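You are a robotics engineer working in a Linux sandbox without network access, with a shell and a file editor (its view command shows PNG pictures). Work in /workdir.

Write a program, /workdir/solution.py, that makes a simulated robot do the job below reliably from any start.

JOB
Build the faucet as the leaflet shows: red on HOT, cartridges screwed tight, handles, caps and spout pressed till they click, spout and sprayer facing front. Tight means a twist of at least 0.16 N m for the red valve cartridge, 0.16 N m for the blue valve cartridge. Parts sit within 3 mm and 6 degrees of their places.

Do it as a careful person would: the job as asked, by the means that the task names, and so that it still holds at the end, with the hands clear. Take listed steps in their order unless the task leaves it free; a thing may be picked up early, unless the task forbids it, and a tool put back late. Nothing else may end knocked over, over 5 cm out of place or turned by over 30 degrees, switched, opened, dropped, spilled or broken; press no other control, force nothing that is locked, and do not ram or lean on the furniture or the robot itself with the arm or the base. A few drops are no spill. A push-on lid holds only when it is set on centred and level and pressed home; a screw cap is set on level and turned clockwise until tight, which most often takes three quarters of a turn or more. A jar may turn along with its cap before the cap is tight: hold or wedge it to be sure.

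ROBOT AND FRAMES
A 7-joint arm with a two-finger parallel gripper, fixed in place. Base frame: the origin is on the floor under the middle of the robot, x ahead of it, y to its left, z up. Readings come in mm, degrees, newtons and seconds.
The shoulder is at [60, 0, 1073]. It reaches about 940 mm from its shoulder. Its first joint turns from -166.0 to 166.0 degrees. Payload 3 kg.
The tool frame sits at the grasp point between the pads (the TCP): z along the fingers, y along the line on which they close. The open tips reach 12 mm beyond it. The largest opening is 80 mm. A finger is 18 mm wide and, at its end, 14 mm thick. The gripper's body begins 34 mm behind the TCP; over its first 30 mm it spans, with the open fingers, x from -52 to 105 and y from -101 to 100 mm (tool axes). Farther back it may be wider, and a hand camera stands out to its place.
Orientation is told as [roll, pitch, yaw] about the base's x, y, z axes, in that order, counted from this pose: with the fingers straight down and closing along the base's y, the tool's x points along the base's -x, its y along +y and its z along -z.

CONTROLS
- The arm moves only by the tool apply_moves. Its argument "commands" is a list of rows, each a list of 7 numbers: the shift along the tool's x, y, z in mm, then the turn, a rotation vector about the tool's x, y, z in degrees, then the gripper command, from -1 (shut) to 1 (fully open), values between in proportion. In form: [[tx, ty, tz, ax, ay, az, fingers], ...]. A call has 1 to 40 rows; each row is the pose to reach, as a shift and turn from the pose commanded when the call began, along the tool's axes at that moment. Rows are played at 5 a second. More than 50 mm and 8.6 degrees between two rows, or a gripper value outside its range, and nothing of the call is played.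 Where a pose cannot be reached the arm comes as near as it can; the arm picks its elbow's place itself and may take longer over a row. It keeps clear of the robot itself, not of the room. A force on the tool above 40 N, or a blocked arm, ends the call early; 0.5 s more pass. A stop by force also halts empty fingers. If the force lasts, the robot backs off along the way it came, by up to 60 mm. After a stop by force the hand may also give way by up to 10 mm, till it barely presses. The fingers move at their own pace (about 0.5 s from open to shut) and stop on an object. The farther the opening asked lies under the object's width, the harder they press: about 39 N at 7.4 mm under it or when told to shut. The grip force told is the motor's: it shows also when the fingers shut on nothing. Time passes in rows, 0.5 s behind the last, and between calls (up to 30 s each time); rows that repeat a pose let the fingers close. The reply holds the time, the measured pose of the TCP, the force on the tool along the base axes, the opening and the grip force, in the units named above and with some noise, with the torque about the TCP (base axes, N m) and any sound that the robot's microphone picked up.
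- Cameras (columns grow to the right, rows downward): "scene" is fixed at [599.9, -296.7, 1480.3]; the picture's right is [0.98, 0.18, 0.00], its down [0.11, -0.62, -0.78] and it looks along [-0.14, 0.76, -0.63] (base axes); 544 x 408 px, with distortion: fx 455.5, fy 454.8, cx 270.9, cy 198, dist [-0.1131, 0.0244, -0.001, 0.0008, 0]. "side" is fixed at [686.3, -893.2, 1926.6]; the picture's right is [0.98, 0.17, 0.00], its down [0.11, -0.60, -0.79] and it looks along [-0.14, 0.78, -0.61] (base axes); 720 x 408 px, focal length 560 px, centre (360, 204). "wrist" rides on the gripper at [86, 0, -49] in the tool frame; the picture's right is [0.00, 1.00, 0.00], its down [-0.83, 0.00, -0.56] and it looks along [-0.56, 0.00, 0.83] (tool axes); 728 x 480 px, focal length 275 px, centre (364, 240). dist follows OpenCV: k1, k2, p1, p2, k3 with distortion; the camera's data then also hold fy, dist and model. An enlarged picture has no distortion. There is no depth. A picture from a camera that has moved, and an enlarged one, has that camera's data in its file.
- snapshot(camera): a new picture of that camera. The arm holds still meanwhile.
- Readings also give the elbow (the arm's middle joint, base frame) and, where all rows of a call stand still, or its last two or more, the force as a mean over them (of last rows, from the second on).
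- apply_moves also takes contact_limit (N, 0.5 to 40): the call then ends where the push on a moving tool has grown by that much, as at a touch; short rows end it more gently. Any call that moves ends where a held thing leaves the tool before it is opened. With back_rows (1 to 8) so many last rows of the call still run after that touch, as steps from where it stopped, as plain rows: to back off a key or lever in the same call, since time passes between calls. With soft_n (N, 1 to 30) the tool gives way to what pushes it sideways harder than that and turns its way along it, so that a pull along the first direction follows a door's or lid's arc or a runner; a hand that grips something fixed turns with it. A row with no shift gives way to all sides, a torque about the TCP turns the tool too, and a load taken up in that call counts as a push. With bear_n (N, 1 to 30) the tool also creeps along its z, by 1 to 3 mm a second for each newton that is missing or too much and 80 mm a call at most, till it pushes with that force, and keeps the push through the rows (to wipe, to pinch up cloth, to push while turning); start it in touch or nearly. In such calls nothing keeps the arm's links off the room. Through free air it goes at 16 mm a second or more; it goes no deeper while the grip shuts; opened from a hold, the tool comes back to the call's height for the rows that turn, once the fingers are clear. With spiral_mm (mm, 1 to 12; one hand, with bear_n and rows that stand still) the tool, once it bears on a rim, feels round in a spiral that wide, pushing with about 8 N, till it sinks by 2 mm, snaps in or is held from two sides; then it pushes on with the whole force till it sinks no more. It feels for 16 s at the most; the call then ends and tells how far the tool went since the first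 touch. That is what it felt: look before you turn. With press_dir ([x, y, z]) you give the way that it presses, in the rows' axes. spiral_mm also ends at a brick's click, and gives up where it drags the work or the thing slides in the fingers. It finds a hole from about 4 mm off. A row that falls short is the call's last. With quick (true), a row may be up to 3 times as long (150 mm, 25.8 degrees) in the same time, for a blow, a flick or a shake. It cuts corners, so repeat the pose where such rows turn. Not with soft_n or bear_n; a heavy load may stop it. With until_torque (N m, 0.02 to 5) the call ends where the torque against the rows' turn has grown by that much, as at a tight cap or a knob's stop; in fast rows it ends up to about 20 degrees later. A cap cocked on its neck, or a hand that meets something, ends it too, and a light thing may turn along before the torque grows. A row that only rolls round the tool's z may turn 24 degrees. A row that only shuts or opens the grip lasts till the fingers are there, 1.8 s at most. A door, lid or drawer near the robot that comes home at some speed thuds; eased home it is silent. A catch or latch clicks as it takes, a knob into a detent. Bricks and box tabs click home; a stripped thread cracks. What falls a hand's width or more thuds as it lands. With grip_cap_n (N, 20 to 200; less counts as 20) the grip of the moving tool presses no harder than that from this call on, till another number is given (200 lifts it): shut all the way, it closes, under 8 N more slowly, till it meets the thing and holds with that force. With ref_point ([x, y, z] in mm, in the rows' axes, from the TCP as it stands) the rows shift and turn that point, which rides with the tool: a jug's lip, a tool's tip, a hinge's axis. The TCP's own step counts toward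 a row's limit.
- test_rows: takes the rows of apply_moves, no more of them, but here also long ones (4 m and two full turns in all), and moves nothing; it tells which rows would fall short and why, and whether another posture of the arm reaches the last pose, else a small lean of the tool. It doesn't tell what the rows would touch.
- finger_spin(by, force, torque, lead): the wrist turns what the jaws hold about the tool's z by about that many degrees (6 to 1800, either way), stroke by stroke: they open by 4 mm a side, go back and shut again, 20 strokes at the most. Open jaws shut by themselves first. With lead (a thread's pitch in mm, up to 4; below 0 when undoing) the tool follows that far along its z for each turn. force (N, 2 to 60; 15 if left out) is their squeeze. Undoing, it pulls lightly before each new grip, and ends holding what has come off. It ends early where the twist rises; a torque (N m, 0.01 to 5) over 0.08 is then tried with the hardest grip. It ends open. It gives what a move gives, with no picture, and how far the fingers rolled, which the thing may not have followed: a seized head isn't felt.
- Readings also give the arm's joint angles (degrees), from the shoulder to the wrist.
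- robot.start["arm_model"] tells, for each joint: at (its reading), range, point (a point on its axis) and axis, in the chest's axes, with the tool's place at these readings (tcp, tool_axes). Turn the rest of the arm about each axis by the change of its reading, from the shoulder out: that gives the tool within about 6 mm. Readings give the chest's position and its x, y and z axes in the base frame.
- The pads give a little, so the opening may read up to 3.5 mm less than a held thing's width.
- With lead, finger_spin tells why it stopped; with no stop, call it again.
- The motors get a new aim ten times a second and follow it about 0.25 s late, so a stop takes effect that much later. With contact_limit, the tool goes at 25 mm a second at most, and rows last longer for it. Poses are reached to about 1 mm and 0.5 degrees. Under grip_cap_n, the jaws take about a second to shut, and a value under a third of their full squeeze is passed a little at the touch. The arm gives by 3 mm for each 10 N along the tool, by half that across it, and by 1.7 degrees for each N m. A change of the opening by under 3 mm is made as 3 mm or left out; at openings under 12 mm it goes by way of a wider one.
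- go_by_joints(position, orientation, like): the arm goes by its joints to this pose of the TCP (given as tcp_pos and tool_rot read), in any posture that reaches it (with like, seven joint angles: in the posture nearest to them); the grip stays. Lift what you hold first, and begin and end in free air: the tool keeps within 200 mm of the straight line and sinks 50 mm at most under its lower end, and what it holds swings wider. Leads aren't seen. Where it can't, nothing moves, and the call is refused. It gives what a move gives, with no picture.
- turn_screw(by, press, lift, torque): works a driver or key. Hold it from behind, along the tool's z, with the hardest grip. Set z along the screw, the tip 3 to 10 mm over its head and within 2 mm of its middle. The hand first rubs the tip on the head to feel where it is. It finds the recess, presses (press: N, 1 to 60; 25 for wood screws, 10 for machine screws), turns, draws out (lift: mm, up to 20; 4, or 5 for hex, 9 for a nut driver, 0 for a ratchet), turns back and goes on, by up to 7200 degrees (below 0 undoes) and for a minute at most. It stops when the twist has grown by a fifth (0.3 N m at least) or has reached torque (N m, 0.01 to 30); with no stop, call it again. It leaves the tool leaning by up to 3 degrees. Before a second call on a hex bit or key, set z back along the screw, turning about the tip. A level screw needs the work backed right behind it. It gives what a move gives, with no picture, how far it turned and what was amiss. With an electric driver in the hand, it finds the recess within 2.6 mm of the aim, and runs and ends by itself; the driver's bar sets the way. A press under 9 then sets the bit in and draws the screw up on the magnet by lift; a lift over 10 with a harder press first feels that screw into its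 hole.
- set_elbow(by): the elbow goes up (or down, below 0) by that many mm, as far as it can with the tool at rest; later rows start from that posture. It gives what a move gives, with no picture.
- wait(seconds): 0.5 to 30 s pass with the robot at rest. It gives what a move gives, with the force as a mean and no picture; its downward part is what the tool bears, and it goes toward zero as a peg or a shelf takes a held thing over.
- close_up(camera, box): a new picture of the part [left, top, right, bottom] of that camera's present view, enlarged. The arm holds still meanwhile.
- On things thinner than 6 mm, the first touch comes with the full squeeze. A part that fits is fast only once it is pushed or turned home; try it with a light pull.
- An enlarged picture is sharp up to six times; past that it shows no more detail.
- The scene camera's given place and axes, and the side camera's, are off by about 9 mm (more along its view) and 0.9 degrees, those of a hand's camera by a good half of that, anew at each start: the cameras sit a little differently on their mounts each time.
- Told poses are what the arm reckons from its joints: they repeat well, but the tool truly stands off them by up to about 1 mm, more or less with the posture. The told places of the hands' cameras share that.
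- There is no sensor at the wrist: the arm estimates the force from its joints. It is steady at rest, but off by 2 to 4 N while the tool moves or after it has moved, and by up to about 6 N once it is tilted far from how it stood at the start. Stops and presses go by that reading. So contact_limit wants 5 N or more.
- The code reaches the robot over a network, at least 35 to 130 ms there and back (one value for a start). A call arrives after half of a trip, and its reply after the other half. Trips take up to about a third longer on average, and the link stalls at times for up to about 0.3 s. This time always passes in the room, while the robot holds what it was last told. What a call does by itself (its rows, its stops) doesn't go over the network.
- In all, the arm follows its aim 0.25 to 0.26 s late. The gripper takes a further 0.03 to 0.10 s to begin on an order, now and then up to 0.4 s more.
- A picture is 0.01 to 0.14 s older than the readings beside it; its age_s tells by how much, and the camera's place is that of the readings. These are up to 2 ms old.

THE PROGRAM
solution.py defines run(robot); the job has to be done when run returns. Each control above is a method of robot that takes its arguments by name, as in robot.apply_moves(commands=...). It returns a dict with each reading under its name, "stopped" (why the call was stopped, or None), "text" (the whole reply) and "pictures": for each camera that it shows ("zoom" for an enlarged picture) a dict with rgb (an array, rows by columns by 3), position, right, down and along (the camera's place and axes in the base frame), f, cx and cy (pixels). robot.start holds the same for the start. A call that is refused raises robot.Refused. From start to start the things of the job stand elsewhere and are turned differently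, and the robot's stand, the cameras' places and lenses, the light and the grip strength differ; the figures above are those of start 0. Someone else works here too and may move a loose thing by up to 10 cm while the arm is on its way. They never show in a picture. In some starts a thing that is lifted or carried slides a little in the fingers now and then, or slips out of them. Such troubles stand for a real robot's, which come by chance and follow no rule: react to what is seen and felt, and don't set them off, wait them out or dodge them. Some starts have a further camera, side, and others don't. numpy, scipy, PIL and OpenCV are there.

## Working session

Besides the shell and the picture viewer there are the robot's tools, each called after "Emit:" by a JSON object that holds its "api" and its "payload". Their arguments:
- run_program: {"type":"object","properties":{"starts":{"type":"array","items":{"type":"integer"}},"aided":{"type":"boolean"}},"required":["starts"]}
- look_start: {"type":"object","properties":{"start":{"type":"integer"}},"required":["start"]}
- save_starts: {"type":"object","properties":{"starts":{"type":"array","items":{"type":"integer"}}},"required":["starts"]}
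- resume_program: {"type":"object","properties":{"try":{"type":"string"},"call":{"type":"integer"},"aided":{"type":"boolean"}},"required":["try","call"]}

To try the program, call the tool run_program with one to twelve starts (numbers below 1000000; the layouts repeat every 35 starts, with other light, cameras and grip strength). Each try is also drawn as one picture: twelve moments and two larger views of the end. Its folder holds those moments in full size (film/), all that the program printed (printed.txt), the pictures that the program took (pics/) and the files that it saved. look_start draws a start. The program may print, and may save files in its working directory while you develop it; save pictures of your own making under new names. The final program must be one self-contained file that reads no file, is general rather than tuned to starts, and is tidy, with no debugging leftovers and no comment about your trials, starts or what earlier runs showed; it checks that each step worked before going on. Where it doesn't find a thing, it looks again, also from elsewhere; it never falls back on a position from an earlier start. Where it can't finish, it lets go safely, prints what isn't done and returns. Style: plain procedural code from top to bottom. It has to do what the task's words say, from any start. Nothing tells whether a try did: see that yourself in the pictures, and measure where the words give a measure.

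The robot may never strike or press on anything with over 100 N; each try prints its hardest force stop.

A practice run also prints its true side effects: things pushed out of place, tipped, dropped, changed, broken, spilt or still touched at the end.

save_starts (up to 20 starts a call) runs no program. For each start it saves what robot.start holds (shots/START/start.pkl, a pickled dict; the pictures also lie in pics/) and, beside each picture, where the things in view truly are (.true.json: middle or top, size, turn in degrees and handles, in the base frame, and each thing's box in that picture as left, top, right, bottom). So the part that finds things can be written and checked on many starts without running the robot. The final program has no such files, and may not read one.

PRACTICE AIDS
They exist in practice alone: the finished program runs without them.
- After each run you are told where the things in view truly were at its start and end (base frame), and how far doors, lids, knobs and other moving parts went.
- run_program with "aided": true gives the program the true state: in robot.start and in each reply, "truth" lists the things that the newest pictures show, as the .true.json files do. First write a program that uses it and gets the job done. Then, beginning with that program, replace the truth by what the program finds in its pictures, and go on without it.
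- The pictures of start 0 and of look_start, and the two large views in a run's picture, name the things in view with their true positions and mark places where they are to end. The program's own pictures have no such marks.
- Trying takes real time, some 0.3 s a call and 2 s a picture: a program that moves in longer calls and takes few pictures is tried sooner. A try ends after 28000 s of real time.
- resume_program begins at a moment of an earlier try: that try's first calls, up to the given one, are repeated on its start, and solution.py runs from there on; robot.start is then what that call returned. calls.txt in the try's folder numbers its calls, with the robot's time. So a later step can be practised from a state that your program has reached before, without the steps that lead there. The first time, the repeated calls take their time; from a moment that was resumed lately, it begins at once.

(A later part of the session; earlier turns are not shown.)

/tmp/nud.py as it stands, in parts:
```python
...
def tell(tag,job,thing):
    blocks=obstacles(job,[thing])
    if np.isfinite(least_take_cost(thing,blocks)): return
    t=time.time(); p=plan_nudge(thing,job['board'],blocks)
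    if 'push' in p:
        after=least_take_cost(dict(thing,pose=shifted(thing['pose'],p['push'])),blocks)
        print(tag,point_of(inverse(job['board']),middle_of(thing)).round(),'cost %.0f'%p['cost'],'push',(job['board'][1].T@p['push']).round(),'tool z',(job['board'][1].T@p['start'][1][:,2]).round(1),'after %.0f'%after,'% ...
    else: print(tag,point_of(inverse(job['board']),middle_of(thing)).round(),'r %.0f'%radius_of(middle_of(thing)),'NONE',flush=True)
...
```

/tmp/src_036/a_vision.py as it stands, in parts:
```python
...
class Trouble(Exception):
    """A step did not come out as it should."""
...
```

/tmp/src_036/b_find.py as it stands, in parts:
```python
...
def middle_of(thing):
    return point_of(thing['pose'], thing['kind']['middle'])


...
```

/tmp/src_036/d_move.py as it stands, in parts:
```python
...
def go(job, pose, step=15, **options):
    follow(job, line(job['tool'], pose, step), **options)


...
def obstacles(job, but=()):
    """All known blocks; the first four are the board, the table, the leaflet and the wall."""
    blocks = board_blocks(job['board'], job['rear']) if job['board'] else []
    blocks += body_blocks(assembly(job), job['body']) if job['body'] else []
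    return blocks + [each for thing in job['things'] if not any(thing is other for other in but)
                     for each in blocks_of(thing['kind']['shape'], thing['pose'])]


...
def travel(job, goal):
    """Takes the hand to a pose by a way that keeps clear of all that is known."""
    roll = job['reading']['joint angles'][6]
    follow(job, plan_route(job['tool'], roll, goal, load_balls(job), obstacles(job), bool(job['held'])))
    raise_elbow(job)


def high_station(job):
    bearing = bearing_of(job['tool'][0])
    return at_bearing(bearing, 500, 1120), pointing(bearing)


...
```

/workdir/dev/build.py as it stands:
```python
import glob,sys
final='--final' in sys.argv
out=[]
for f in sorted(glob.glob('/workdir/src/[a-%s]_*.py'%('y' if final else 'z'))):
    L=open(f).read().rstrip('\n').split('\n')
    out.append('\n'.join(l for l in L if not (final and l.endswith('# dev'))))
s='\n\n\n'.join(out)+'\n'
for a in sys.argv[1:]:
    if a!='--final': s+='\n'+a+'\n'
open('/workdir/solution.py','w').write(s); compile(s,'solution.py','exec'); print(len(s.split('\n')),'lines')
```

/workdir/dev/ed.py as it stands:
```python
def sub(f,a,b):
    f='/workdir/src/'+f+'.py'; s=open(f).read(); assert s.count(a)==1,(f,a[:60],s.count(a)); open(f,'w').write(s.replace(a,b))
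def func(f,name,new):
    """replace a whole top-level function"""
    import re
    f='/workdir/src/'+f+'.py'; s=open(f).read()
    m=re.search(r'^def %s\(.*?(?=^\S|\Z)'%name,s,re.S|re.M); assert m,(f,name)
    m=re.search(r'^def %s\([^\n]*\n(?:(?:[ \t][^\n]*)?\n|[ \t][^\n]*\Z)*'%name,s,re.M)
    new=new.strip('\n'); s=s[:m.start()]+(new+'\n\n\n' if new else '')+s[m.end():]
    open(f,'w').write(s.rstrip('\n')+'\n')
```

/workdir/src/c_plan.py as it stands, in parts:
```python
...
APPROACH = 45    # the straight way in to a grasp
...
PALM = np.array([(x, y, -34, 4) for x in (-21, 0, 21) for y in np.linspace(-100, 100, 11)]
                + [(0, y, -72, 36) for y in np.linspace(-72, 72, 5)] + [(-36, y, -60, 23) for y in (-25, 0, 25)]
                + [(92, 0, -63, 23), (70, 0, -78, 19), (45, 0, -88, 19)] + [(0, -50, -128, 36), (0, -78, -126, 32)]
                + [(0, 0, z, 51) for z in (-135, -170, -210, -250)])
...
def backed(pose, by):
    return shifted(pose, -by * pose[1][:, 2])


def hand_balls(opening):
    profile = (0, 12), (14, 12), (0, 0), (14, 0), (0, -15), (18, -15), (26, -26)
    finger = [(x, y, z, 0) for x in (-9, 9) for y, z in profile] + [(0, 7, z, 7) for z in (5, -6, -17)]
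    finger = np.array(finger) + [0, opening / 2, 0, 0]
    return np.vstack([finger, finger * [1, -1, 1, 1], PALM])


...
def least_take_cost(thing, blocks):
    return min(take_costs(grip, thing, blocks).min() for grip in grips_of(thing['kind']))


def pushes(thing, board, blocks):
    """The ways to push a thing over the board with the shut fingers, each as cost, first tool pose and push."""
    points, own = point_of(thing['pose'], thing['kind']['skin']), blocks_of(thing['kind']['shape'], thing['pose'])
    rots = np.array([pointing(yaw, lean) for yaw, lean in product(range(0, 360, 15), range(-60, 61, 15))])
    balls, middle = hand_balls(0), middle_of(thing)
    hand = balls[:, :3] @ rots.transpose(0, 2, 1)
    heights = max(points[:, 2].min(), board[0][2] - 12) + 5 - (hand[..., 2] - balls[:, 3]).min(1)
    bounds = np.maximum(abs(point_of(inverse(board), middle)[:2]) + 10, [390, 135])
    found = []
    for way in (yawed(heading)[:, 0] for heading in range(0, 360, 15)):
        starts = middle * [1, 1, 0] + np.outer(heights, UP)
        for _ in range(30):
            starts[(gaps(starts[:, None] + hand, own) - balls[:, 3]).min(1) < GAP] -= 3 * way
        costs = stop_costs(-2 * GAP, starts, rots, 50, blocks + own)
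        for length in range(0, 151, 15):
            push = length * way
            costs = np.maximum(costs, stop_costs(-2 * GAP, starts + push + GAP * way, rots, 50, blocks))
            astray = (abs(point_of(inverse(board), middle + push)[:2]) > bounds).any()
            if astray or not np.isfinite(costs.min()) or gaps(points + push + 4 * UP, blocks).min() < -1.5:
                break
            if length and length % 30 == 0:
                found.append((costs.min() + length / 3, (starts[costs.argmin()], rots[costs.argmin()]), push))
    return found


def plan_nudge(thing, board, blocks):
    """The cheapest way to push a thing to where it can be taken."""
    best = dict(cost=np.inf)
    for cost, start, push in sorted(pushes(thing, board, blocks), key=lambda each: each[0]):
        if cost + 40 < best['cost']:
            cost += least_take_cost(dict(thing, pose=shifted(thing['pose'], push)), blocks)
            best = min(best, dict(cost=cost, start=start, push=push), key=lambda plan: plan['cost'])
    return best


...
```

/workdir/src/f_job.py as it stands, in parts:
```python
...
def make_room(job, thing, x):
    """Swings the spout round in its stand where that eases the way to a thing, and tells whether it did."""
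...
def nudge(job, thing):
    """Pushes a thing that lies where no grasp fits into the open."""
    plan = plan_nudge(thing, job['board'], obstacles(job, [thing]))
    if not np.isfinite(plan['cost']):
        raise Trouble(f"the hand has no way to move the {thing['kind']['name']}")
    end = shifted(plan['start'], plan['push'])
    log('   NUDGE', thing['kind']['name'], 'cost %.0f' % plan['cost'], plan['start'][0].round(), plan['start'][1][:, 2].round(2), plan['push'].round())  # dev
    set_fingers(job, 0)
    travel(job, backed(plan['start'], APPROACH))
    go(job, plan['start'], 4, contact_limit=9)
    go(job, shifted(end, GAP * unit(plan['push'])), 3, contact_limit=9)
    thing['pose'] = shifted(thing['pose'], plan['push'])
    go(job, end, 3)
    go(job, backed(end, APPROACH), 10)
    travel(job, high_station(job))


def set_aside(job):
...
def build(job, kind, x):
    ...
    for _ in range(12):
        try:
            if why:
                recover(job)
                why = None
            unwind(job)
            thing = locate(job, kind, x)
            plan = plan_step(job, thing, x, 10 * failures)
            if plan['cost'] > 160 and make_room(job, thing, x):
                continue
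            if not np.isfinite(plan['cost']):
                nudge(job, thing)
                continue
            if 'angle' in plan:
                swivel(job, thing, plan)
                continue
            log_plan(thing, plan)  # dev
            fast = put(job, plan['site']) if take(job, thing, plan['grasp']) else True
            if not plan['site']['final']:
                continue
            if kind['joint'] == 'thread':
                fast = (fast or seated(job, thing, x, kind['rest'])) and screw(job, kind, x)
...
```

Emit:
{"api": "resume_program", "payload": {"try": "036_start96", "call": 384}}

```text
start 96: the program ran to its end; ended at 1023 s after 91 calls; force stops 0; side effects: none; picture: runs/037_start96/film.png
truly, at the start (base frame, mm): faucet body middle [390.0, 517.0, 792.0], turned 70.0 degrees; valve cover middle [249.0, 660.0, 770.0], turned -90.0 degrees; valve cover middle [426.0, 250.0, 770.0], turned -171.0 degrees; spout collar middle [91.0, 604.0, 761.0], turned -133.0 degrees; side sprayer middle [707.0, 325.0, 808.0], turned -44.0 degrees; red valve cartridge middle [285.0, 723.0, 778.0], turned -44.0 degrees; red ringed handle middle [180.0, 595.0, 771.0], turned -44.0 degrees; red index cap middle [223.0, 572.0, 759.0], turned 77.0 degrees; blue valve cartridge middle [631.0, 359.0, 767.0], turned -67.0 degrees; blue ringed handle middle [501.0, 279.0, 771.0], turned -44.0 degrees; blue index cap middle [450.0, 331.0, 759.0], turned -122.0 degrees; gooseneck spout middle [191.0, 785.0, 860.0], turned -45.0 degrees; gray kit board middle [400.0, 498.0, 763.0], turned -44.0 degrees
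truly, at the end (base frame, mm): faucet body middle [390.0, 517.0, 792.0], turned 70.0 degrees; valve cover middle [412.0, 579.0, 806.0], turned -121.0 degrees; valve cover middle [344.0, 390.0, 806.0], turned -161.0 degrees; spout collar middle [377.0, 485.0, 797.0], turned 145.0 degrees; side sprayer middle [446.0, 646.0, 830.0], turned 70.0 degrees; red valve cartridge middle [344.0, 391.0, 815.0], turned -154.0 degrees; red ringed handle middle [344.0, 391.0, 844.0], turned -99.0 degrees; red index cap middle [344.0, 391.0, 863.0], turned 56.0 degrees; blue valve cartridge middle [412.0, 578.0, 815.0], turned -44.0 degrees; blue ringed handle middle [412.0, 578.0, 844.0], turned -20.0 degrees; blue index cap middle [412.0, 578.0, 863.0], turned -72.0 degrees; gooseneck spout middle [431.0, 465.0, 916.0], turned 70.0 degrees; gray kit board middle [400.0, 498.0, 763.0], turned -44.0 degrees
```

```bash
cd /workdir && grep -v "^      \." runs/037_start96/log.txt | cut -c1-200; grep -A9 NUDGE runs/037_start96/log.txt | cut -c1-220
```

```text
   elbow aside 61
body [390.4 517.1 752. ] [ 0.  -0.  69.8] board [400. 498. 752.] [  0.   0. -44.]
  thing sprayer [521. 441. 766.] tilt 91 0.67
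   v001_inspect.jpg sprayer score 0.72 foot [581.9 485.3 768.1] tilt 91.6 [-0.81 -0.59 -0.03]
   PLAN sprayer cost 644 grip [-7.5  2.   1.9] w21 lean 23 stage [510. 256. 767.] [ 24.  88. -24.]
   v002_confirm.jpg sprayer score 0.88 foot [582.2 485.5 767.7] tilt 91.6 True
   v003_confirm.jpg sprayer score 0.88 foot [582.3 485.4 768. ] tilt 91.6 True
   placing cost 76.0 lean 21
   v004_inspect.jpg sprayer score 0.72 foot [511.1 257.  767.9] tilt 91.4 [ 0.86 -0.52 -0.02]
   PLAN sprayer cost 125 grip [-4.6  0.  66.9] w26 lean 24 stage [439. 648. 774.] [  0.  -0. -20.]
   v005_confirm.jpg sprayer score 0.87 foot [511.2 256.8 768.5] tilt 91.7 True
   v006_confirm.jpg sprayer score 0.73 foot [512.6 259.2 770. ] tilt 92.6 True
   hold moved [2. 2.]
   v007_hold.jpg sprayer score 0.61 foot [508.6 255.7 815.8] tilt 90.8
   placing cost 47.0 lean 67
   site moved [-0.23  0.57  0.  ] 0.9
   scene 0.6
   hold moved [3.2 3.9]
   v009_hold.jpg sprayer score 0.69 foot [437.  651.4 827.1] tilt 3.0
   aim 15.3 4.0 44.0
   site moved [ 0.05 -0.45  0.  ] 1.0
   scene 0.6
   hold moved [1.2 0.4]
   v011_hold.jpg sprayer score 0.50 foot [437.7 649.8 811.6] tilt 0.5
   aim 1.3 0.6 45.0
   miss [-0.2 -0.2]
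   sunk to -0.8 of 25.7
   v012_inspect.jpg sprayer score 0.55 foot [437.6 649.  774.9] tilt 0.9 [ 0.02 -0.    1.  ]
   PLAN sprayer cost 3 grip [ 0.  0. 98.] w26 lean 1 final
   v013_confirm.jpg sprayer score 0.48 foot [438.1 648.7 775.3] tilt 0.9 True
   v014_confirm.jpg sprayer score 0.60 foot [438.8 648.6 775.2] tilt 0.8 True
   hold moved [1.5 1.3]
   v015_hold.jpg sprayer score 0.63 foot [440.  648.8 812.9] tilt 1.2
   placing cost 3.0 lean 1
   site moved [-0.25  0.27  0.  ] 0.76
   scene 0.65
   hold moved [0.7 0.5]
   v017_hold.jpg sprayer score 0.69 foot [437.6 649.6 825.9] tilt 0.1
   aim 13.9 0.3 2.0
   site moved [0.1  0.15 0.  ] 0.69
   scene 0.62
   hold moved [1.2 0.7]
   v019_hold.jpg sprayer score 0.57 foot [438.7 648.7 812.4] tilt 0.1
   aim 0.5 0.7 3.0
   miss [0.1 0.2]
   sunk to 0.8 of 25.7
   v020_seated.jpg sprayer score 0.51 foot [439.  648.7 776.4] tilt 1.0 [-0.  -0.7  2. ] [ 1.  -0.1 -0.1]
```

View /workdir/runs/037_start96/film.png

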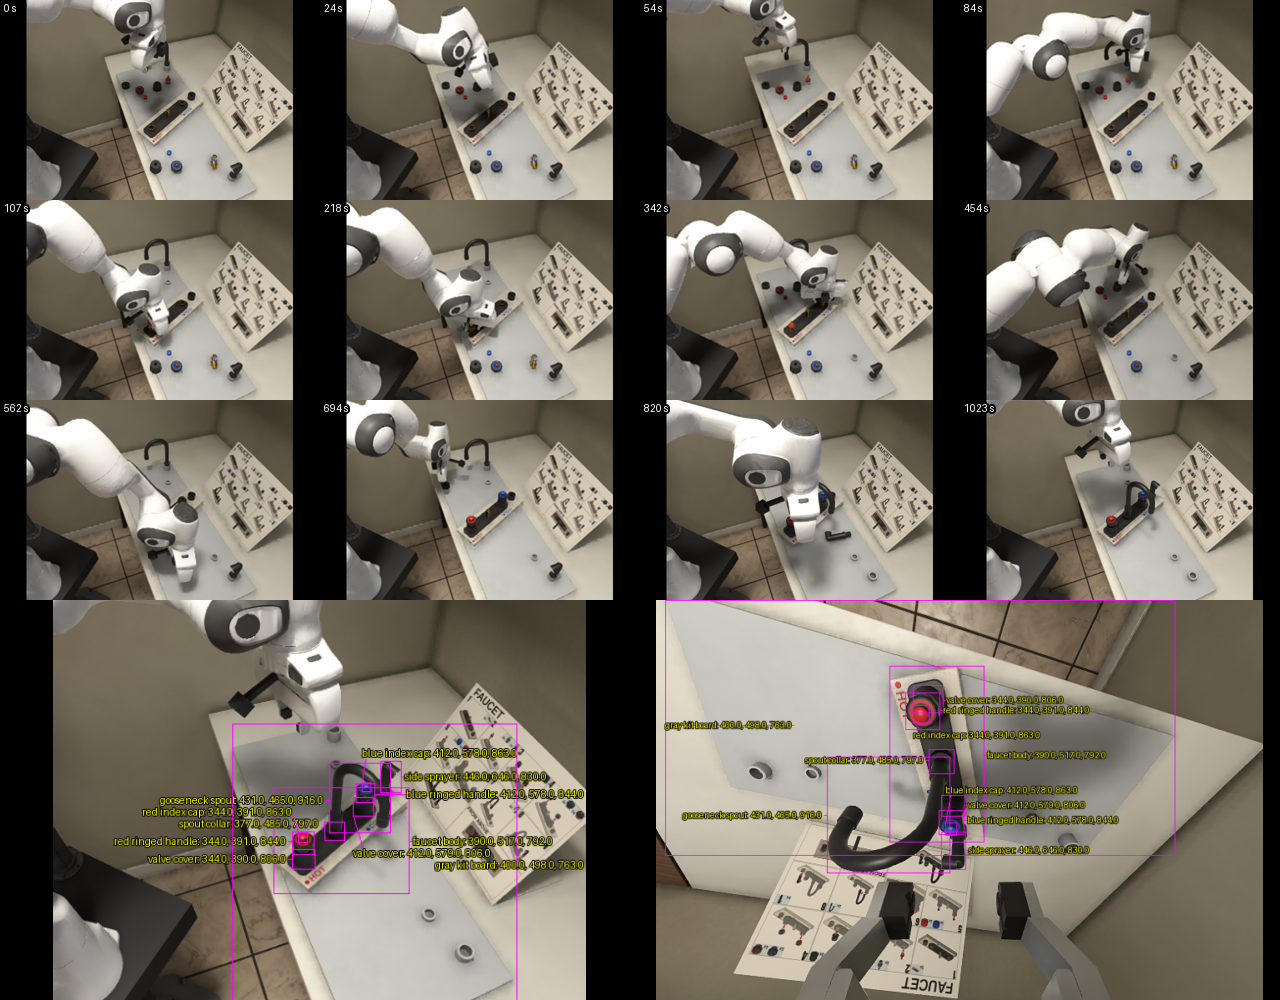

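```bash
cd /workdir && python3 - <<'EOF'
import sys; sys.path.insert(0,'dev')
from ed import *
sub('f_job','''    """Pushes a thing that lies where no grasp fits into the open."""
    plan = plan_nudge(thing, job['board'], obstacles(job, [thing]))
    if not np.isfinite(plan['cost']):
        raise Trouble(f"the hand has no way to move the {thing['kind']['name']}")
''','''    """Pushes a thing out of a spot that is too tight for a grasp, and tells whether it did."""
    blocks = obstacles(job, [thing])
    plan = plan_nudge(thing, job['board'], blocks, least_take_cost(thing, blocks) - 100)
    if 'push' not in plan:
        return False
''')
sub('f_job','''    go(job, backed(end, APPROACH), 10)
    travel(job, high_station(job))
''','''    go(job, backed(end, APPROACH), 10)
    travel(job, high_station(job))
    return True
''')
sub('f_job','''            if plan['cost'] > 160 and make_room(job, thing, x):
                continue
            if not np.isfinite(plan['cost']):
                nudge(job, thing)
                continue
''','''            if plan['cost'] > 160 and make_room(job, thing, x) or plan['cost'] > 400 and nudge(job, thing):
                continue
            if not np.isfinite(plan['cost']):
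                raise Trouble(f"the hand has no way to move the {kind['name']}")
''')
sub('c_plan','''def plan_nudge(thing, board, blocks):
    """The cheapest way to push a thing to where it can be taken."""
    best = dict(cost=np.inf)
''','''def plan_nudge(thing, board, blocks, limit):
    """The cheapest way to push a thing to where it can be taken, if the push and the grasp cost less than a limit."""
    best = dict(cost=limit)
''')
EOF
sed -i "s/plan_nudge(thing,job\['board'\],blocks)/plan_nudge(thing,job['board'],blocks,np.inf)/" /tmp/nud.py; python3 dev/build.py "$(cat /tmp/h96.py)"
```

```text
1945 lines
```

Emit:
{"api": "resume_program", "payload": {"try": "036_start96", "call": 384}}

```text
start 96: the program ran to its end; ended at 2172 s after 382 calls; force stops 0; side effects: none; picture: runs/038_start96/film.png
truly, at the start (base frame, mm): faucet body middle [390.0, 517.0, 792.0], turned 70.0 degrees; valve cover middle [249.0, 660.0, 770.0], turned -90.0 degrees; valve cover middle [426.0, 250.0, 770.0], turned -171.0 degrees; spout collar middle [91.0, 604.0, 761.0], turned -133.0 degrees; side sprayer middle [707.0, 325.0, 808.0], turned -44.0 degrees; red valve cartridge middle [285.0, 723.0, 778.0], turned -44.0 degrees; red ringed handle middle [180.0, 595.0, 771.0], turned -44.0 degrees; red index cap middle [223.0, 572.0, 759.0], turned 77.0 degrees; blue valve cartridge middle [631.0, 359.0, 767.0], turned -67.0 degrees; blue ringed handle middle [501.0, 279.0, 771.0], turned -44.0 degrees; blue index cap middle [450.0, 331.0, 759.0], turned -122.0 degrees; gooseneck spout middle [191.0, 785.0, 860.0], turned -45.0 degrees; gray kit board middle [400.0, 498.0, 763.0], turned -44.0 degrees
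truly, at the end (base frame, mm): faucet body middle [390.0, 517.0, 792.0], turned 70.0 degrees; valve cover middle [412.0, 579.0, 806.0], turned -121.0 degrees; valve cover middle [344.0, 390.0, 806.0], turned -161.0 degrees; spout collar middle [377.0, 485.0, 797.0], turned 145.0 degrees; side sprayer middle [532.0, 459.0, 767.0], turned 102.0 degrees; red ringed handle middle [344.0, 391.0, 844.0], turned -99.0 degrees; red index cap middle [344.0, 391.0, 863.0], turned 56.0 degrees; blue ringed handle middle [412.0, 578.0, 844.0], turned -20.0 degrees; blue index cap middle [412.0, 578.0, 863.0], turned -72.0 degrees; gooseneck spout middle [431.0, 465.0, 916.0], turned 70.0 degrees; gray kit board middle [400.0, 498.0, 763.0], turned -44.0 degrees
the sprayer did not get to its place
```

```bash
cd /workdir && grep -v "^      \." runs/038_start96/log.txt | grep -v "site moved\|scene\|hold\|aim\|miss" | cut -c1-200; grep -A9 NUDGE runs/038_start96/log.txt | cut -c1-220
```

```text
   elbow aside 61
body [390.4 517.1 752. ] [ 0.  -0.  69.8] board [400. 498. 752.] [  0.   0. -44.]
  thing sprayer [521. 441. 766.] tilt 91 0.67
   v001_inspect.jpg sprayer score 0.78 foot [581.9 485.2 768. ] tilt 91.6 [-0.81 -0.59 -0.03]
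   NUDGE sprayer cost 124 [521. 441. 801.] [-0.35  0.61 -0.71] [ 87. -23.   0.]
   v002_inspect.jpg sprayer score 0.05 foot [658.2 476.  746.5] tilt 72.0 [-0.61 -0.73  0.31]
body [390.4 517.1 752. ] [ 0.  -0.  69.8] board [400. 498. 752.] [  0.   0. -44.]
  thing sprayer [521. 440. 766.] tilt 91 0.70
   v003_inspect.jpg sprayer score 0.81 foot [581.8 485.6 767.8] tilt 91.4 [-0.81 -0.59 -0.02]
   NUDGE sprayer cost 124 [521. 441. 801.] [-0.5   0.5  -0.71] [ -31. -116.    0.]
   elbow aside -73
   v004_inspect.jpg sprayer score 0.03 foot [552.7 357.2 798.4] tilt 105.7 [-0.87 -0.42 -0.27]
   elbow aside 108
   elbow aside 78
   elbow aside 91
body [390.4 517.1 752. ] [ 0.  -0.  69.8] board [400. 498. 752.] [  0.   0. -44.]
  thing sprayer [521. 441. 766.] tilt 91 0.63
   v005_inspect.jpg sprayer score 0.80 foot [581.9 485.5 767.8] tilt 91.5 [-0.81 -0.59 -0.03]
   NUDGE sprayer cost 123 [521. 441. 801.] [-0.5   0.5  -0.71] [  -0. -120.    0.]
   elbow aside -75
   v006_inspect.jpg sprayer score 0.01 foot [585.  366.8 790.3] tilt 106.6 [-0.77 -0.57 -0.29]
   elbow aside 84
   elbow aside 97
body [390.4 517.1 752. ] [ 0.  -0.  69.8] board [400. 498. 752.] [  0.   0. -44.]
  thing sprayer [520. 440. 766.] tilt 91 0.72
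   elbow aside -62
   v007_inspect.jpg sprayer score 0.82 foot [581.8 485.5 767.7] tilt 91.5 [-0.81 -0.59 -0.03]
   NUDGE sprayer cost 124 [521. 441. 801.] [-0.5   0.5  -0.71] [  -0. -120.    0.]
   elbow aside -91
   v008_inspect.jpg sprayer score 0.01 foot [586.6 360.  787.7] tilt 105.3 [-0.83 -0.48 -0.26]
   elbow aside 89
body [390.4 517.1 752. ] [ 0.  -0.  69.8] board [400. 498. 752.] [  0.   0. -44.]
  thing sprayer [520. 440. 766.] tilt 91 0.62
   v009_inspect.jpg sprayer score 0.78 foot [581.9 485.5 767.9] tilt 91.6 [-0.81 -0.59 -0.03]
   NUDGE sprayer cost 123 [521. 441. 801.] [-0.5   0.5  -0.71] [  -0. -120.    0.]
   elbow aside -73
   elbow aside -76
   v010_inspect.jpg sprayer score 0.00 foot [575.1 370.1 776.8] tilt 96.6 [-0.77 -0.63 -0.11]
   elbow aside 86
   elbow aside 99
   elbow aside 122
body [390.4 517.1 752. ] [ 0.  -0.  69.8] board [400. 498. 752.] [  0.   0. -44.]
  thing sprayer [521. 440. 765.] tilt 91 0.67
   v011_inspect.jpg sprayer score 0.79 foot [581.8 485.4 767.8] tilt 91.6 [-0.81 -0.59 -0.03]
   NUDGE sprayer cost 123 [521. 441. 801.] [-0.5   0.5  -0.71] [  -0. -120.    0.]
   elbow aside -71
   v012_inspect.jpg sprayer score 0.01 foot [585.  368.  788.9] tilt 105.6 [-0.76 -0.59 -0.27]
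   elbow aside 85
   elbow aside 97
body [390.4 517.1 752. ] [ 0.  -0.  69.8] board [400. 498. 752.] [  0.   0. -44.]
  thing sprayer [521. 441. 766.] tilt 91 0.67
   elbow aside -62
   v013_inspect.jpg sprayer score 0.85 foot [581.8 485.5 767.7] tilt 91.5 [-0.81 -0.59 -0.03]
   NUDGE sprayer cost 123 [521. 441. 801.] [-0.5   0.5  -0.71] [  -0. -120.    0.]
   elbow aside -89
   v014_inspect.jpg sprayer score 0.00 foot [568.1 374.1 791.3] tilt 108.1 [-0.67 -0.68 -0.31]
   elbow aside 88
body [390.4 517.1 752. ] [ 0.  -0.  69.8] board [400. 498. 752.] [  0.   0. -44.]
  thing sprayer [521. 440. 766.] tilt 91 0.68
   v015_inspect.jpg sprayer score 0.82 foot [581.8 485.6 767.6] tilt 91.4 [-0.81 -0.59 -0.02]
   NUDGE sprayer cost 123 [521. 441. 801.] [-0.5   0.5  -0.71] [  -0. -120.    0.]
   elbow aside -71
   elbow aside -75
   v016_inspect.jpg sprayer score 0.00 foot [583.1 371.2 764.1] tilt 87.8 [-0.77 -0.64  0.04]
   elbow aside 85
   elbow aside 95
   elbow aside 119
body [390.4 517.1 752. ] [ 0.  -0.  69.8] board [400. 498. 752.] [  0.   0. -44.]
  thing sprayer [521. 441. 766.] tilt 91 0.63
   v017_inspect.jpg sprayer score 0.84 foot [582.  485.5 767.7] tilt 91.4 [-0.81 -0.59 -0.03]
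   NUDGE sprayer cost 123 [522. 441. 801.] [-0.5   0.5  -0.71] [ -60. -104.    0.]
   elbow aside -69
   v018_inspect.jpg sprayer score 0.03 foot [504.8 396.  782.5] tilt 98.8 [-0.71 -0.69 -0.15]
   elbow aside 67
   elbow aside 62
body [390.4 517.1 752. ] [ 0.  -0.  69.8] board [400. 498. 752.] [  0.   0. -44.]
  thing sprayer [521. 440. 766.] tilt 91 0.73
   v019_inspect.jpg sprayer score 0.59 foot [581.6 485.7 768.1] tilt 91.9 [-0.81 -0.59 -0.03]
   NUDGE sprayer cost 125 [521. 441. 800.] [-0.5   0.5  -0.71] [  -0. -120.    0.]
   elbow aside -63
   v020_inspect.jpg sprayer score 0.00 foot [581.1 364.2 767.5] tilt 91.6 [-0.81 -0.59 -0.03]
   elbow aside 70
   elbow aside 73
body [390.4 517.1 752. ] [ 0.  -0.  69.8] board [400. 498. 752.] [  0.   0. -44.]
  thing sprayer [521. 441. 765.] tilt 91 0.65
   v021_inspect.jpg sprayer score 0.73 foot [582.1 485.3 768.1] tilt 91.8 [-0.81 -0.59 -0.03]
   NUDGE sprayer cost 125 [521. 441. 801.] [-0.35  0.61 -0.71] [ 87. -23.   0.]
   v022_inspect.jpg sprayer score 0.07 foot [669.3 480.5 796.3] tilt 114.8 [-0.43 -0.8  -0.42]
   elbow aside 71
   elbow aside 74
body [390.4 517.1 752. ] [ 0.  -0.  69.8] board [400. 498. 752.] [  0.   0. -44.]
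  thing sprayer [521. 441. 766.] tilt 91 0.66
   v023_inspect.jpg sprayer score 0.86 foot [581.9 485.5 767.6] tilt 91.4 [-0.81 -0.59 -0.02]
   NUDGE sprayer cost 123 [521. 441. 801.] [-0.5   0.5  -0.71] [ -60. -104.    0.]
   NUDGE sprayer cost 124 [521. 441. 801.] [-0.35  0.61 -0.71] [ 87. -23.   0.]
      . apply 2  t 891.4 [491.2, 335.0, 917.9] F [1.6, 0.3, -1.1] w 0.0 j [ 53  10 -15 135  27  26 -59] [-22  25 -55]  
      . apply 16  t 895.3 [537.7, 413.2, 832.9] F [1.8, -2.0, -0.4] w 0.0 j [  32   37   -1  105   60   56 -132] [ -59   55 -131]  
      . apply 12 {'contact_limit': 9} t 898.3 [520.7, 441.7, 799.6] F [1.5, -2.0, 0.1] w 0.0 j [  35   41    0  104   63   52 -133] [ -63   52 -132]  
      . apply 33 {'contact_limit': 9} t 905.6 [614.4, 415.1, 801.9] F [1.9, -1.7, -0.1] w 0.0 j [  31   51   -4   86   58   62 -129] [ -55   60 -128]  
      . apply 3  t 906.8 [608.5, 417.9, 800.5] F [1.3, -0.7, 0.3] w 0.0 j [  31   50   -4   87   58   61 -130] [ -55   59 -128]  
      . apply 5  t 908.5 [624.6, 390.2, 832.9] F [0.3, -1.8, -0.8] w 0.0 j [  29   47   -5   88   56   65 -129] [ -53   63 -127]  
      . apply 29  t 915.0 [472.3, 283.9, 1120.5] F [1.5, 1.1, -0.7] w 0.0 j [ 40 -10  -5 122  -1  68   1] [ 0 68  0]  
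      . apply 2  t 916.6 [472.3, 284.0, 1120.5] F [1.5, 1.1, -0.7] w 80.1 j [ 40 -10  -5 122  -1  68   1] [ 0 68  0]  
      . apply 20  t 921.3 [616.9, 351.6, 881.8] F [0.7, -2.0, 0.7] w 80.1 j [ 38  31  -8 106  28  41 -88] [-22  40 -84]  
--
   NUDGE sprayer cost 124 [521. 441. 801.] [-0.5   0.5  -0.71] [ -31. -116.    0.]
      . apply 2  t 1001.3 [490.4, 335.1, 917.3] F [0.9, 1.9, 0.2] w 0.0 j [ 32   9   5 136  20  24 -54] [-22  24 -54]  
      . apply 19  t 1005.8 [544.0, 419.2, 833.2] F [0.8, -3.2, -0.1] w 0.0 j [  16   44   17   96   36   60 -129] [ -48   66 -134]  
      . apply 12 {'contact_limit': 9} t 1008.9 [521.6, 441.0, 800.7] F [0.9, -0.6, 0.2] w 0.0 j [  19   46   17   97   39   56 -130] [ -51   62 -136]  
      . apply 40 {'contact_limit': 9} t 1017.5 [490.3, 325.7, 800.9] F [1.2, -0.1, -0.6] w 0.0 j [  10   36   17  116   40   55 -141] [ -50   61 -146]  
      . apply 2 {'contact_limit': 9} t 1018.5 [488.6, 319.4, 800.9] F [0.5, -1.3, -1.6] w 0.0 j [   9   35   17  117   40   55 -141] [ -50   61 -146]  
      . apply 3  t 1019.8 [490.0, 325.4, 801.0] F [0.5, -2.5, -0.5] w 0.0 j [  11   35   16  116   41   55 -141] [ -50   61 -146]  
      . apply 5  t 1021.4 [512.6, 302.5, 832.5] F [1.8, -0.4, -0.1] w 0.0 j [   8   33   15  114   39   60 -140] [ -46   65 -144]  
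      . apply 31  t 1028.3 [476.6, 277.7, 1119.8] F [1.2, -0.4, -1.0] w 0.0 j [  8 -11  24 123   5  67  -4] [ 0 67  0]  
      . apply 2  t 1029.8 [476.7, 277.8, 1119.8] F [1.1, -0.3, -1.1] w 80.1 j [  8 -11  24 123   5  67  -4] [ 0 67  0]  
--
   NUDGE sprayer cost 123 [521. 441. 801.] [-0.5   0.5  -0.71] [  -0. -120.    0.]
      . apply 2  t 1115.7 [490.6, 334.4, 916.5] F [1.1, -0.3, -2.1] w 0.0 j [ 33   9   5 136  21  23 -55] [-23  24 -55]  
      . apply 19  t 1120.2 [544.7, 418.7, 832.4] F [0.5, 0.0, 0.1] w 0.0 j [  17   44   16   96   37   61 -129] [ -48   66 -134]  
      . apply 12 {'contact_limit': 9} t 1123.2 [520.6, 440.7, 800.0] F [0.3, -1.8, -0.6] w 0.0 j [  20   46   16   97   40   57 -130] [ -51   63 -135]  
      . apply 40 {'contact_limit': 9} t 1131.9 [521.0, 321.4, 800.5] F [0.8, -1.6, 0.2] w 0.0 j [  10   38   15  110   39   58 -140] [ -48   63 -145]  
      . apply 2 {'contact_limit': 9} t 1132.9 [521.2, 315.2, 800.6] F [1.6, 0.3, -0.8] w 0.0 j [  10   38   14  110   39   58 -141] [ -47   63 -145]  
      . apply 3  t 1134.2 [521.1, 321.8, 800.8] F [0.7, -1.2, -0.4] w 0.0 j [  10   38   15  110   39   58 -140] [ -48   63 -144]  
      . apply 5  t 1135.8 [544.6, 297.9, 832.9] F [1.0, -1.1, -0.8] w 0.0 j [   8   36   14  108   36   64 -139] [ -44   68 -143]  
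      . apply 31  t 1142.7 [486.0, 262.0, 1119.9] F [-0.6, -0.9, 0.1] w 0.0 j [ 11 -11  19 123   4  68  -3] [ 0 67  0]  
      . apply 2  t 1144.1 [486.0, 262.1, 1119.9] F [-0.6, -0.9, 0.2] w 80.1 j [ 11 -11  19 123   4  68  -3] [ 0 67  0]  
--
   NUDGE sprayer cost 124 [521. 441. 801.] [-0.5   0.5  -0.71] [  -0. -120.    0.]
      . apply 2  t 1230.5 [491.2, 335.0, 918.4] F [0.0, 0.8, 1.2] w 0.0 j [ 29   9   9 136  19  24 -53] [-22  25 -55]  
      . apply 19  t 1235.0 [543.5, 419.0, 831.7] F [0.5, -3.0, 0.5] w 0.0 j [  13   45   21   96   34   59 -127] [ -48   66 -134]  
      . apply 12 {'contact_limit': 9} t 1238.0 [521.8, 441.4, 801.2] F [1.3, -2.8, 1.0] w 0.0 j [  15   47   22   98   34   54 -128] [ -51   62 -135]  
      . apply 40 {'contact_limit': 9} t 1246.7 [521.7, 323.3, 800.2] F [-0.4, -0.8, -1.0] w 0.0 j [   6   40   20  110   35   57 -138] [ -48   63 -144]  
      . apply 3 {'contact_limit': 9} t 1248.0 [522.0, 315.4, 801.0] F [0.4, 0.2, -0.7] w 0.0 j [   5   39   20  110   35   57 -138] [ -47   64 -145]  
      . apply 2  t 1249.0 [520.2, 321.8, 800.9] F [0.4, -1.4, -2.2] w 0.0 j [   6   39   20  110   35   57 -138] [ -48   63 -144]  
      . apply 5  t 1250.7 [544.4, 297.4, 832.2] F [1.4, -0.6, -1.2] w 0.0 j [   3   37   19  108   33   62 -137] [ -44   67 -143]  
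      . apply 31  t 1257.5 [486.9, 261.2, 1120.0] F [-0.2, -0.2, 0.2] w 0.0 j [  3 -11  26 122   5  68  -4] [ 0 68  0]  
      . apply 2  t 1259.0 [486.9, 261.0, 1119.9] F [-0.3, -0.1, 0.2] w 80.1 j [  3 -11  26 122   5  68  -4] [ 0 68  0]  
--
   NUDGE sprayer cost 123 [521. 441. 801.] [-0.5   0.5  -0.71] [  -0. -120.    0.]
      . apply 2  t 1343.9 [490.6, 335.2, 917.2] F [1.1, -1.8, 0.1] w 0.0 j [ 22  10  15 136  16  23 -50] [-21  24 -53]  
      . apply 19  t 1348.3 [543.9, 419.2, 832.4] F [1.6, -1.5, 0.7] w 0.0 j [   8   46   27   96   28   58 -124] [ -48   67 -134]  
   elbow aside -73
      . set_e 0 {'by': 150} t 1349.5 [543.9, 419.2, 833.1] F [0.9, -2.2, -1.4] w 0.0 j [  16   44   17   96   37   61 -129] [ -49   67 -134]  ['out of reach, approached as far as the arm can: row 1']
      . apply 12 {'contact_limit': 9} t 1352.5 [520.9, 440.9, 800.4] F [1.1, -1.8, 0.2] w 0.0 j [  18   47   19   97   38   56 -130] [ -52   63 -136]  
      . apply 40 {'contact_limit': 9} t 1361.2 [521.4, 321.3, 801.5] F [-0.8, -0.8, 0.2] w 0.0 j [  10   38   16  110   38   58 -140] [ -47   63 -144]  
      . apply 2 {'contact_limit': 9} t 1362.2 [521.9, 315.0, 801.0] F [-1.5, -0.5, 0.5] w 0.0 j [   9   38   15  110   38   58 -140] [ -47   63 -145]  
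      . apply 3  t 1363.5 [520.6, 321.7, 800.3] F [0.3, -1.7, 0.7] w 0.0 j [   9   39   16  110   38   58 -140] [ -48   64 -144]  
      . apply 5  t 1365.1 [543.9, 298.6, 832.9] F [-0.2, -1.0, -0.6] w 0.0 j [   7   36   15  108   36   63 -138] [ -44   67 -143]  
--
   NUDGE sprayer cost 123 [521. 441. 801.] [-0.5   0.5  -0.71] [  -0. -120.    0.]
      . apply 2  t 1459.6 [490.8, 335.3, 917.5] F [0.1, -0.1, 0.3] w 0.0 j [ 33   9   5 136  20  24 -54] [-22  24 -54]  
      . apply 19  t 1464.0 [544.2, 419.1, 833.1] F [-0.1, -1.6, 0.6] w 0.0 j [  18   44   15   96   38   61 -130] [ -48   66 -134]  
      . apply 12 {'contact_limit': 9} t 1467.1 [520.8, 441.4, 800.3] F [3.4, -1.8, 0.9] w 0.0 j [  20   46   16   97   39   56 -130] [ -51   63 -136]  
      . apply 40 {'contact_limit': 9} t 1475.7 [521.1, 323.9, 800.8] F [1.6, 0.4, -2.5] w 0.0 j [  12   38   13  110   40   59 -140] [ -48   63 -144]  
      . apply 3 {'contact_limit': 9} t 1477.0 [521.3, 315.1, 801.0] F [2.2, -0.9, -2.6] w 0.0 j [  11   38   13  110   39   59 -141] [ -47   63 -145]  
      . apply 3  t 1478.2 [521.1, 321.7, 800.0] F [0.0, -2.0, -0.5] w 0.0 j [  12   38   14  110   40   59 -141] [ -48   63 -145]  
      . apply 5  t 1479.8 [544.0, 297.6, 832.7] F [0.4, -0.1, -2.4] w 0.0 j [   9   36   12  108   37   64 -139] [ -44   68 -143]  
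      . apply 31  t 1486.7 [485.9, 261.7, 1119.7] F [1.2, -0.7, -0.6] w 0.0 j [ 10 -11  20 123   4  67  -3] [ 0 67  0]  
      . apply 2  t 1488.3 [485.8, 261.3, 1119.7] F [1.4, -0.9, -0.4] w 80.1 j [ 10 -11  20 123   4  67  -3] [ 0 67  0]  
--
   NUDGE sprayer cost 123 [521. 441. 801.] [-0.5   0.5  -0.71] [  -0. -120.    0.]
      . apply 2  t 1575.4 [490.7, 336.2, 917.8] F [0.3, -0.2, 1.6] w 0.0 j [ 28   9  10 136  18  24 -53] [-22  24 -54]  
      . apply 19  t 1579.9 [543.4, 418.4, 832.3] F [0.2, -1.7, -1.2] w 0.0 j [  12   45   22   96   33   59 -127] [ -48   67 -134]  
      . apply 12 {'contact_limit': 9} t 1583.0 [521.7, 441.2, 800.5] F [0.1, -1.3, -0.7] w 0.0 j [  16   47   21   97   35   55 -128] [ -51   62 -136]  
      . apply 40 {'contact_limit': 9} t 1591.6 [521.0, 320.3, 801.2] F [-0.5, -0.9, -0.2] w 0.0 j [   5   39   20  110   35   56 -138] [ -48   63 -145]  
      . apply 2 {'contact_limit': 9} t 1592.6 [521.7, 316.0, 801.2] F [0.2, -1.1, -0.6] w 0.0 j [   5   39   20  110   34   57 -138] [ -47   63 -144]  
      . apply 2  t 1593.7 [520.7, 321.1, 800.3] F [1.7, -2.6, -0.1] w 0.0 j [   5   39   20  110   35   56 -138] [ -48   63 -145]  
      . apply 5  t 1595.3 [544.2, 299.1, 833.1] F [-0.4, -1.2, -1.3] w 0.0 j [   3   37   19  108   33   62 -136] [ -44   68 -142]  
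      . apply 31  t 1602.2 [484.9, 262.5, 1119.3] F [-0.5, -1.1, -0.4] w 0.0 j [  4 -12  26 123   6  67  -4] [ 0 67  0]  
      . apply 2  t 1603.6 [484.5, 262.3, 1119.1] F [-0.3, -0.7, -0.7] w 80.1 j [  4 -12  26 123   6  67  -4] [ 0 67  0]  
--
   NUDGE sprayer cost 123 [521. 441. 801.] [-0.5   0.5  -0.71] [  -0. -120.    0.]
      . apply 2  t 1688.5 [490.5, 335.0, 917.5] F [0.8, -0.8, 0.2] w 0.0 j [ 22  10  15 136  16  24 -51] [-22  24 -54]  
      . apply 19  t 1693.0 [544.3, 419.3, 833.2] F [-1.6, -1.3, -0.3] w 0.0 j [   8   46   27   97   30   57 -125] [ -49   66 -134]  
   elbow aside -71
      . set_e 0 {'by': 150} t 1694.1 [544.0, 419.0, 832.5] F [-1.4, -1.5, -0.4] w 0.0 j [  17   44   16   96   38   60 -129] [ -49   66 -134]  ['out of reach, approached as far as the arm can: row 1']
      . apply 12 {'contact_limit': 9} t 1697.2 [522.0, 441.5, 801.0] F [0.9, -1.4, 0.2] w 0.0 j [  19   47   18   97   38   56 -130] [ -51   63 -136]  
      . apply 40 {'contact_limit': 9} t 1705.8 [520.4, 324.1, 801.0] F [1.8, 0.1, -1.9] w 0.0 j [  10   38   15  110   39   58 -140] [ -48   63 -144]  
      . apply 3 {'contact_limit': 9} t 1707.1 [522.1, 315.3, 800.6] F [1.2, -0.8, -1.8] w 0.0 j [  10   38   15  110   38   59 -140] [ -47   64 -145]  
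      . apply 3  t 1708.3 [520.9, 321.2, 800.7] F [2.9, -1.4, -1.5] w 0.0 j [  10   38   15  110   38   58 -140] [ -48   63 -144]  
      . apply 5  t 1710.0 [543.9, 298.6, 832.6] F [1.2, -1.5, -1.0] w 0.0 j [   8   36   14  108   36   64 -139] [ -44   68 -143]  
--
   NUDGE sprayer cost 123 [522. 441. 801.] [-0.5   0.5  -0.71] [ -60. -104.    0.]
      . apply 2  t 1804.8 [491.5, 334.9, 917.8] F [0.4, -1.3, -2.1] w 0.0 j [ 36   9   2 136  22  24 -55] [-22  24 -55]  
      . apply 18  t 1809.1 [543.7, 418.6, 832.2] F [0.2, -1.5, -0.2] w 0.0 j [  18   44   15   96   38   61 -129] [ -48   67 -134]  
      . apply 12 {'contact_limit': 9} t 1812.2 [521.8, 440.8, 800.9] F [0.8, -2.3, 0.9] w 0.0 j [  20   46   17   97   39   56 -130] [ -51   62 -136]  
      . apply 40 {'contact_limit': 9} t 1820.8 [461.3, 337.4, 800.5] F [2.8, -1.2, 0.5] w 0.0 j [  13   33   16  120   44   52 -142] [ -53   58 -147]  
      . apply 2 {'contact_limit': 9} t 1821.8 [458.8, 331.9, 800.9] F [1.7, 0.2, -2.2] w 0.0 j [  12   33   16  121   44   53 -143] [ -52   59 -147]  
      . apply 2  t 1822.9 [461.8, 337.2, 801.0] F [0.7, -0.5, -1.2] w 0.0 j [  13   33   17  120   44   52 -142] [ -53   58 -147]  
      . apply 5  t 1824.5 [484.4, 315.0, 832.2] F [1.2, -1.1, -0.5] w 0.0 j [  10   30   15  119   42   57 -141] [ -49   62 -145]  
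      . apply 31  t 1831.4 [462.3, 297.0, 1120.1] F [2.2, -1.0, -0.4] w 0.0 j [  8 -11  27 122   6  68  -5] [ 0 68  0]  
      . apply 2  t 1832.8 [462.3, 297.0, 1120.1] F [2.1, -1.1, -0.5] w 80.1 j [  8 -11  27 122   6  68  -5] [ 0 68  0]  
--
   NUDGE sprayer cost 125 [521. 441. 800.] [-0.5   0.5  -0.71] [  -0. -120.    0.]
      . apply 2  t 1917.7 [490.2, 335.0, 916.6] F [1.2, -0.9, 0.1] w 0.0 j [ 38   9   0 136  23  24 -56] [-23  24 -55]  
      . apply 19  t 1922.1 [543.6, 419.4, 832.8] F [2.3, -1.8, 0.4] w 0.0 j [  20   43   13   96   40   62 -130] [ -48   66 -134]  
      . apply 12 {'contact_limit': 9} t 1925.2 [521.0, 440.6, 799.6] F [2.9, -1.4, -0.5] w 0.0 j [  22   46   14   97   41   57 -131] [ -52   62 -135]  
      . apply 40 {'contact_limit': 9} t 1933.8 [521.5, 321.7, 800.3] F [1.5, -0.9, 0.6] w 0.0 j [  14   38   11  109   41   60 -141] [ -48   63 -144]  
      . apply 2 {'contact_limit': 9} t 1934.9 [521.3, 315.5, 800.1] F [-0.3, -0.9, 0.2] w 0.0 j [  13   38   11  110   41   60 -142] [ -47   63 -145]  
      . apply 2  t 1935.9 [520.6, 321.4, 800.2] F [1.3, -1.5, -0.2] w 0.0 j [  14   38   11  110   41   59 -141] [ -48   63 -144]  
      . apply 5  t 1937.6 [544.0, 299.0, 832.4] F [0.8, -1.0, -1.9] w 0.0 j [  12   36   10  108   39   64 -140] [ -44   68 -143]  
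      . apply 30  t 1944.2 [485.3, 262.0, 1120.4] F [1.2, -1.0, 1.1] w 0.0 j [ 14 -11  16 123   3  67  -2] [ 0 67  0]  
      . apply 2  t 1945.7 [485.3, 262.0, 1120.3] F [1.2, -1.1, 1.1] w 80.1 j [ 14 -11  16 123   3  67  -2] [ 0 67  0]  
--
   NUDGE sprayer cost 125 [521. 441. 801.] [-0.35  0.61 -0.71] [ 87. -23.   0.]
      . apply 2  t 2032.2 [490.4, 335.1, 917.0] F [-0.6, 0.1, -0.4] w 0.0 j [ 34   9   3 136  20  24 -54] [-21  24 -54]  
      . apply 16  t 2036.0 [537.6, 414.4, 832.5] F [1.5, -1.1, -0.6] w 0.0 j [  18   38   16  106   51   49 -128] [ -60   55 -132]  
      . apply 12 {'contact_limit': 9} t 2039.0 [521.9, 441.1, 800.4] F [1.4, -2.8, 0.4] w 0.0 j [  21   42   15  105   53   46 -129] [ -63   52 -132]  
      . apply 32 {'contact_limit': 9} t 2046.1 [614.0, 415.4, 800.6] F [-0.3, -1.5, -1.3] w 0.0 j [  18   51   12   87   45   55 -124] [ -54   60 -128]  
      . apply 3  t 2047.3 [608.5, 418.3, 801.0] F [0.5, -1.8, -0.3] w 0.0 j [  19   50   12   89   46   54 -125] [ -55   59 -128]  
      . apply 5  t 2049.0 [623.8, 390.2, 832.6] F [1.1, -0.8, -0.7] w 0.0 j [  16   47   11   89   44   59 -124] [ -52   63 -127]  
      . apply 29  t 2055.5 [472.3, 284.0, 1119.6] F [0.5, -0.2, -1.4] w 0.0 j [ 23 -10  11 123   3  67  -2] [-1 67  0]  
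      . apply 2  t 2057.0 [472.0, 283.8, 1119.6] F [0.2, -1.6, 0.2] w 80.1 j [ 23 -10  11 123   2  67  -2] [ 0 67  0]  
      . apply 19  t 2061.7 [617.2, 351.0, 881.2] F [1.9, -1.6, 0.9] w 80.1 j [ 22  31   9 107  16  38 -80] [-22  39 -84]  
--
   NUDGE sprayer cost 123 [521. 441. 801.] [-0.5   0.5  -0.71] [ -60. -104.    0.]
      . apply 2  t 2142.6 [490.4, 335.4, 916.9] F [0.2, -0.3, -0.7] w 0.0 j [ 44  10  -6 136  24  25 -57] [-23  24 -55]  
      . apply 18  t 2146.8 [544.4, 418.8, 831.9] F [1.0, -0.6, 0.9] w 0.0 j [  25   43    7   95   44   64 -132] [ -48   66 -134]  
      . apply 12 {'contact_limit': 9} t 2149.9 [521.5, 440.4, 800.6] F [0.8, -1.8, 2.0] w 0.0 j [  28   45    7   97   46   60 -134] [ -51   62 -135]  
      . apply 40 {'contact_limit': 9} t 2158.5 [462.0, 337.3, 800.9] F [0.4, 0.1, 0.0] w 0.0 j [  22   32    7  120   49   56 -145] [ -53   58 -147]  
      . apply 2 {'contact_limit': 9} t 2159.6 [458.2, 332.1, 800.9] F [0.6, -0.5, -0.3] w 0.0 j [  21   32    7  121   50   56 -146] [ -53   58 -147]  
      . apply 3  t 2160.8 [461.4, 336.7, 800.6] F [0.3, -1.6, 0.4] w 0.0 j [  23   32    6  120   50   56 -146] [ -53   58 -147]  
      . apply 5  t 2162.5 [483.9, 315.1, 832.3] F [0.8, 0.4, -0.3] w 0.0 j [  21   29    4  118   46   61 -144] [ -48   63 -145]  
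      . apply 31  t 2169.3 [461.8, 300.2, 1119.7] F [0.8, -1.2, -1.1] w 0.0 j [ 19 -10  16 122   3  67  -2] [ 0 67  0]  
      . apply 2  t 2170.6 [461.8, 300.2, 1119.7] F [0.8, -1.2, -1.1] w 39.9 j [ 19 -10  16 122   3  67  -2] [ 0 67  0]  
```

```bash
cd /workdir && python3 - <<'EOF'
import sys; sys.path.insert(0,'dev')
from ed import *
sub('c_plan',"balls, middle = hand_balls(0), middle_of(thing)\n    hand = balls","balls, middle = hand_balls(0)[:-len(PALM)], middle_of(thing)\n    fingers = balls")
sub('c_plan',"(hand[..., 2] - balls[:, 3])","(fingers[..., 2] - balls[:, 3])")
sub('c_plan',"starts[:, None] + hand, own","starts[:, None] + fingers, own")
EOF
export OMP_NUM_THREADS=1 OPENBLAS_NUM_THREADS=1
python3 /tmp/nud.py 10 > /tmp/a.txt 2>&1 & python3 /tmp/nud.py 96 7 0 2 > /tmp/b.txt 2>&1; wait; cat /tmp/b.txt /tmp/a.txt | grep -v NONE;  cat /tmp/b.txt /tmp/a.txt | grep -c NONE
```

```text
0 034_start80 [155. 160.  14.] cost 407 push [30. -1.  0.] tool z [ 0.   0.5 -0.9] after 335 5s
10 030_start60 [184. 138.  15.] cost 140 push [60. -0.  0.] tool z [ 0.  0. -1.] after 82 12s
10 030_start61 [199. 122.  15.] cost 94 push [-29.  -7.   0.] tool z [-0.3  0.4 -0.9] after 54 7s
10 030_start61 [82. 94. 15.] cost 118 push [-26.  15.   0.] tool z [-0.7 -0.2 -0.7] after 67 8s
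10 030_start63 [190.  19.  15.] cost 96 push [ 0. 60.  0.] tool z [-0.3  0.  -1. ] after 39 9s
10 030_start69 [241. 146.  15.] cost 98 push [  9. -29.   0.] tool z [ 0.1  0.3 -1. ] after 44 10s
10 030_start69 [244. 151.  15.] cost 104 push [ 45. -40.   0.] tool z [-0.   0.3 -1. ] after 36 10s
10 030_start69 [249. 143.  15.] cost 99 push [ 22. -20.   0.] tool z [ 0.  0. -1.] after 58 12s
10 034_start74 [374. 160.  15.] cost 157 push [-87. -23.   0.] tool z [ 0.   0.5 -0.9] after 77 7s
10 034_start75 [349. 148.  15.] cost 100 push [ 26. -15.   0.] tool z [-0.   0.3 -1. ] after 60 9s
10 034_start78 [339. 153.  15.] cost 147 push [  8. -29.   0.] tool z [ 0.1  0.5 -0.9] after 76 6s
10 034_start79 [256. 156.  15.] cost 292 push [-22. -20.   0.] tool z [ 0.   0.5 -0.9] after 85 6s
10 034_start80 [270.  61.  15.] cost 118 push [32. 51.  0.] tool z [-0.2  0.1 -1. ] after 71 7s
10 035_start84 [188. 117.  15.] cost 101 push [ 15. -26.   0.] tool z [-0.1  0.3 -1. ] after 63 9s
10 035_start90 [233. 153.  15.] cost 77 push [ 42. -42.   0.] tool z [ 0.   0.3 -1. ] after 34 12s
10 035_start95 [204.  51.  15.] cost 80 push [ 15. -58.   0.] tool z [-0.2 -0.2 -1. ] after 32 14s
39
```

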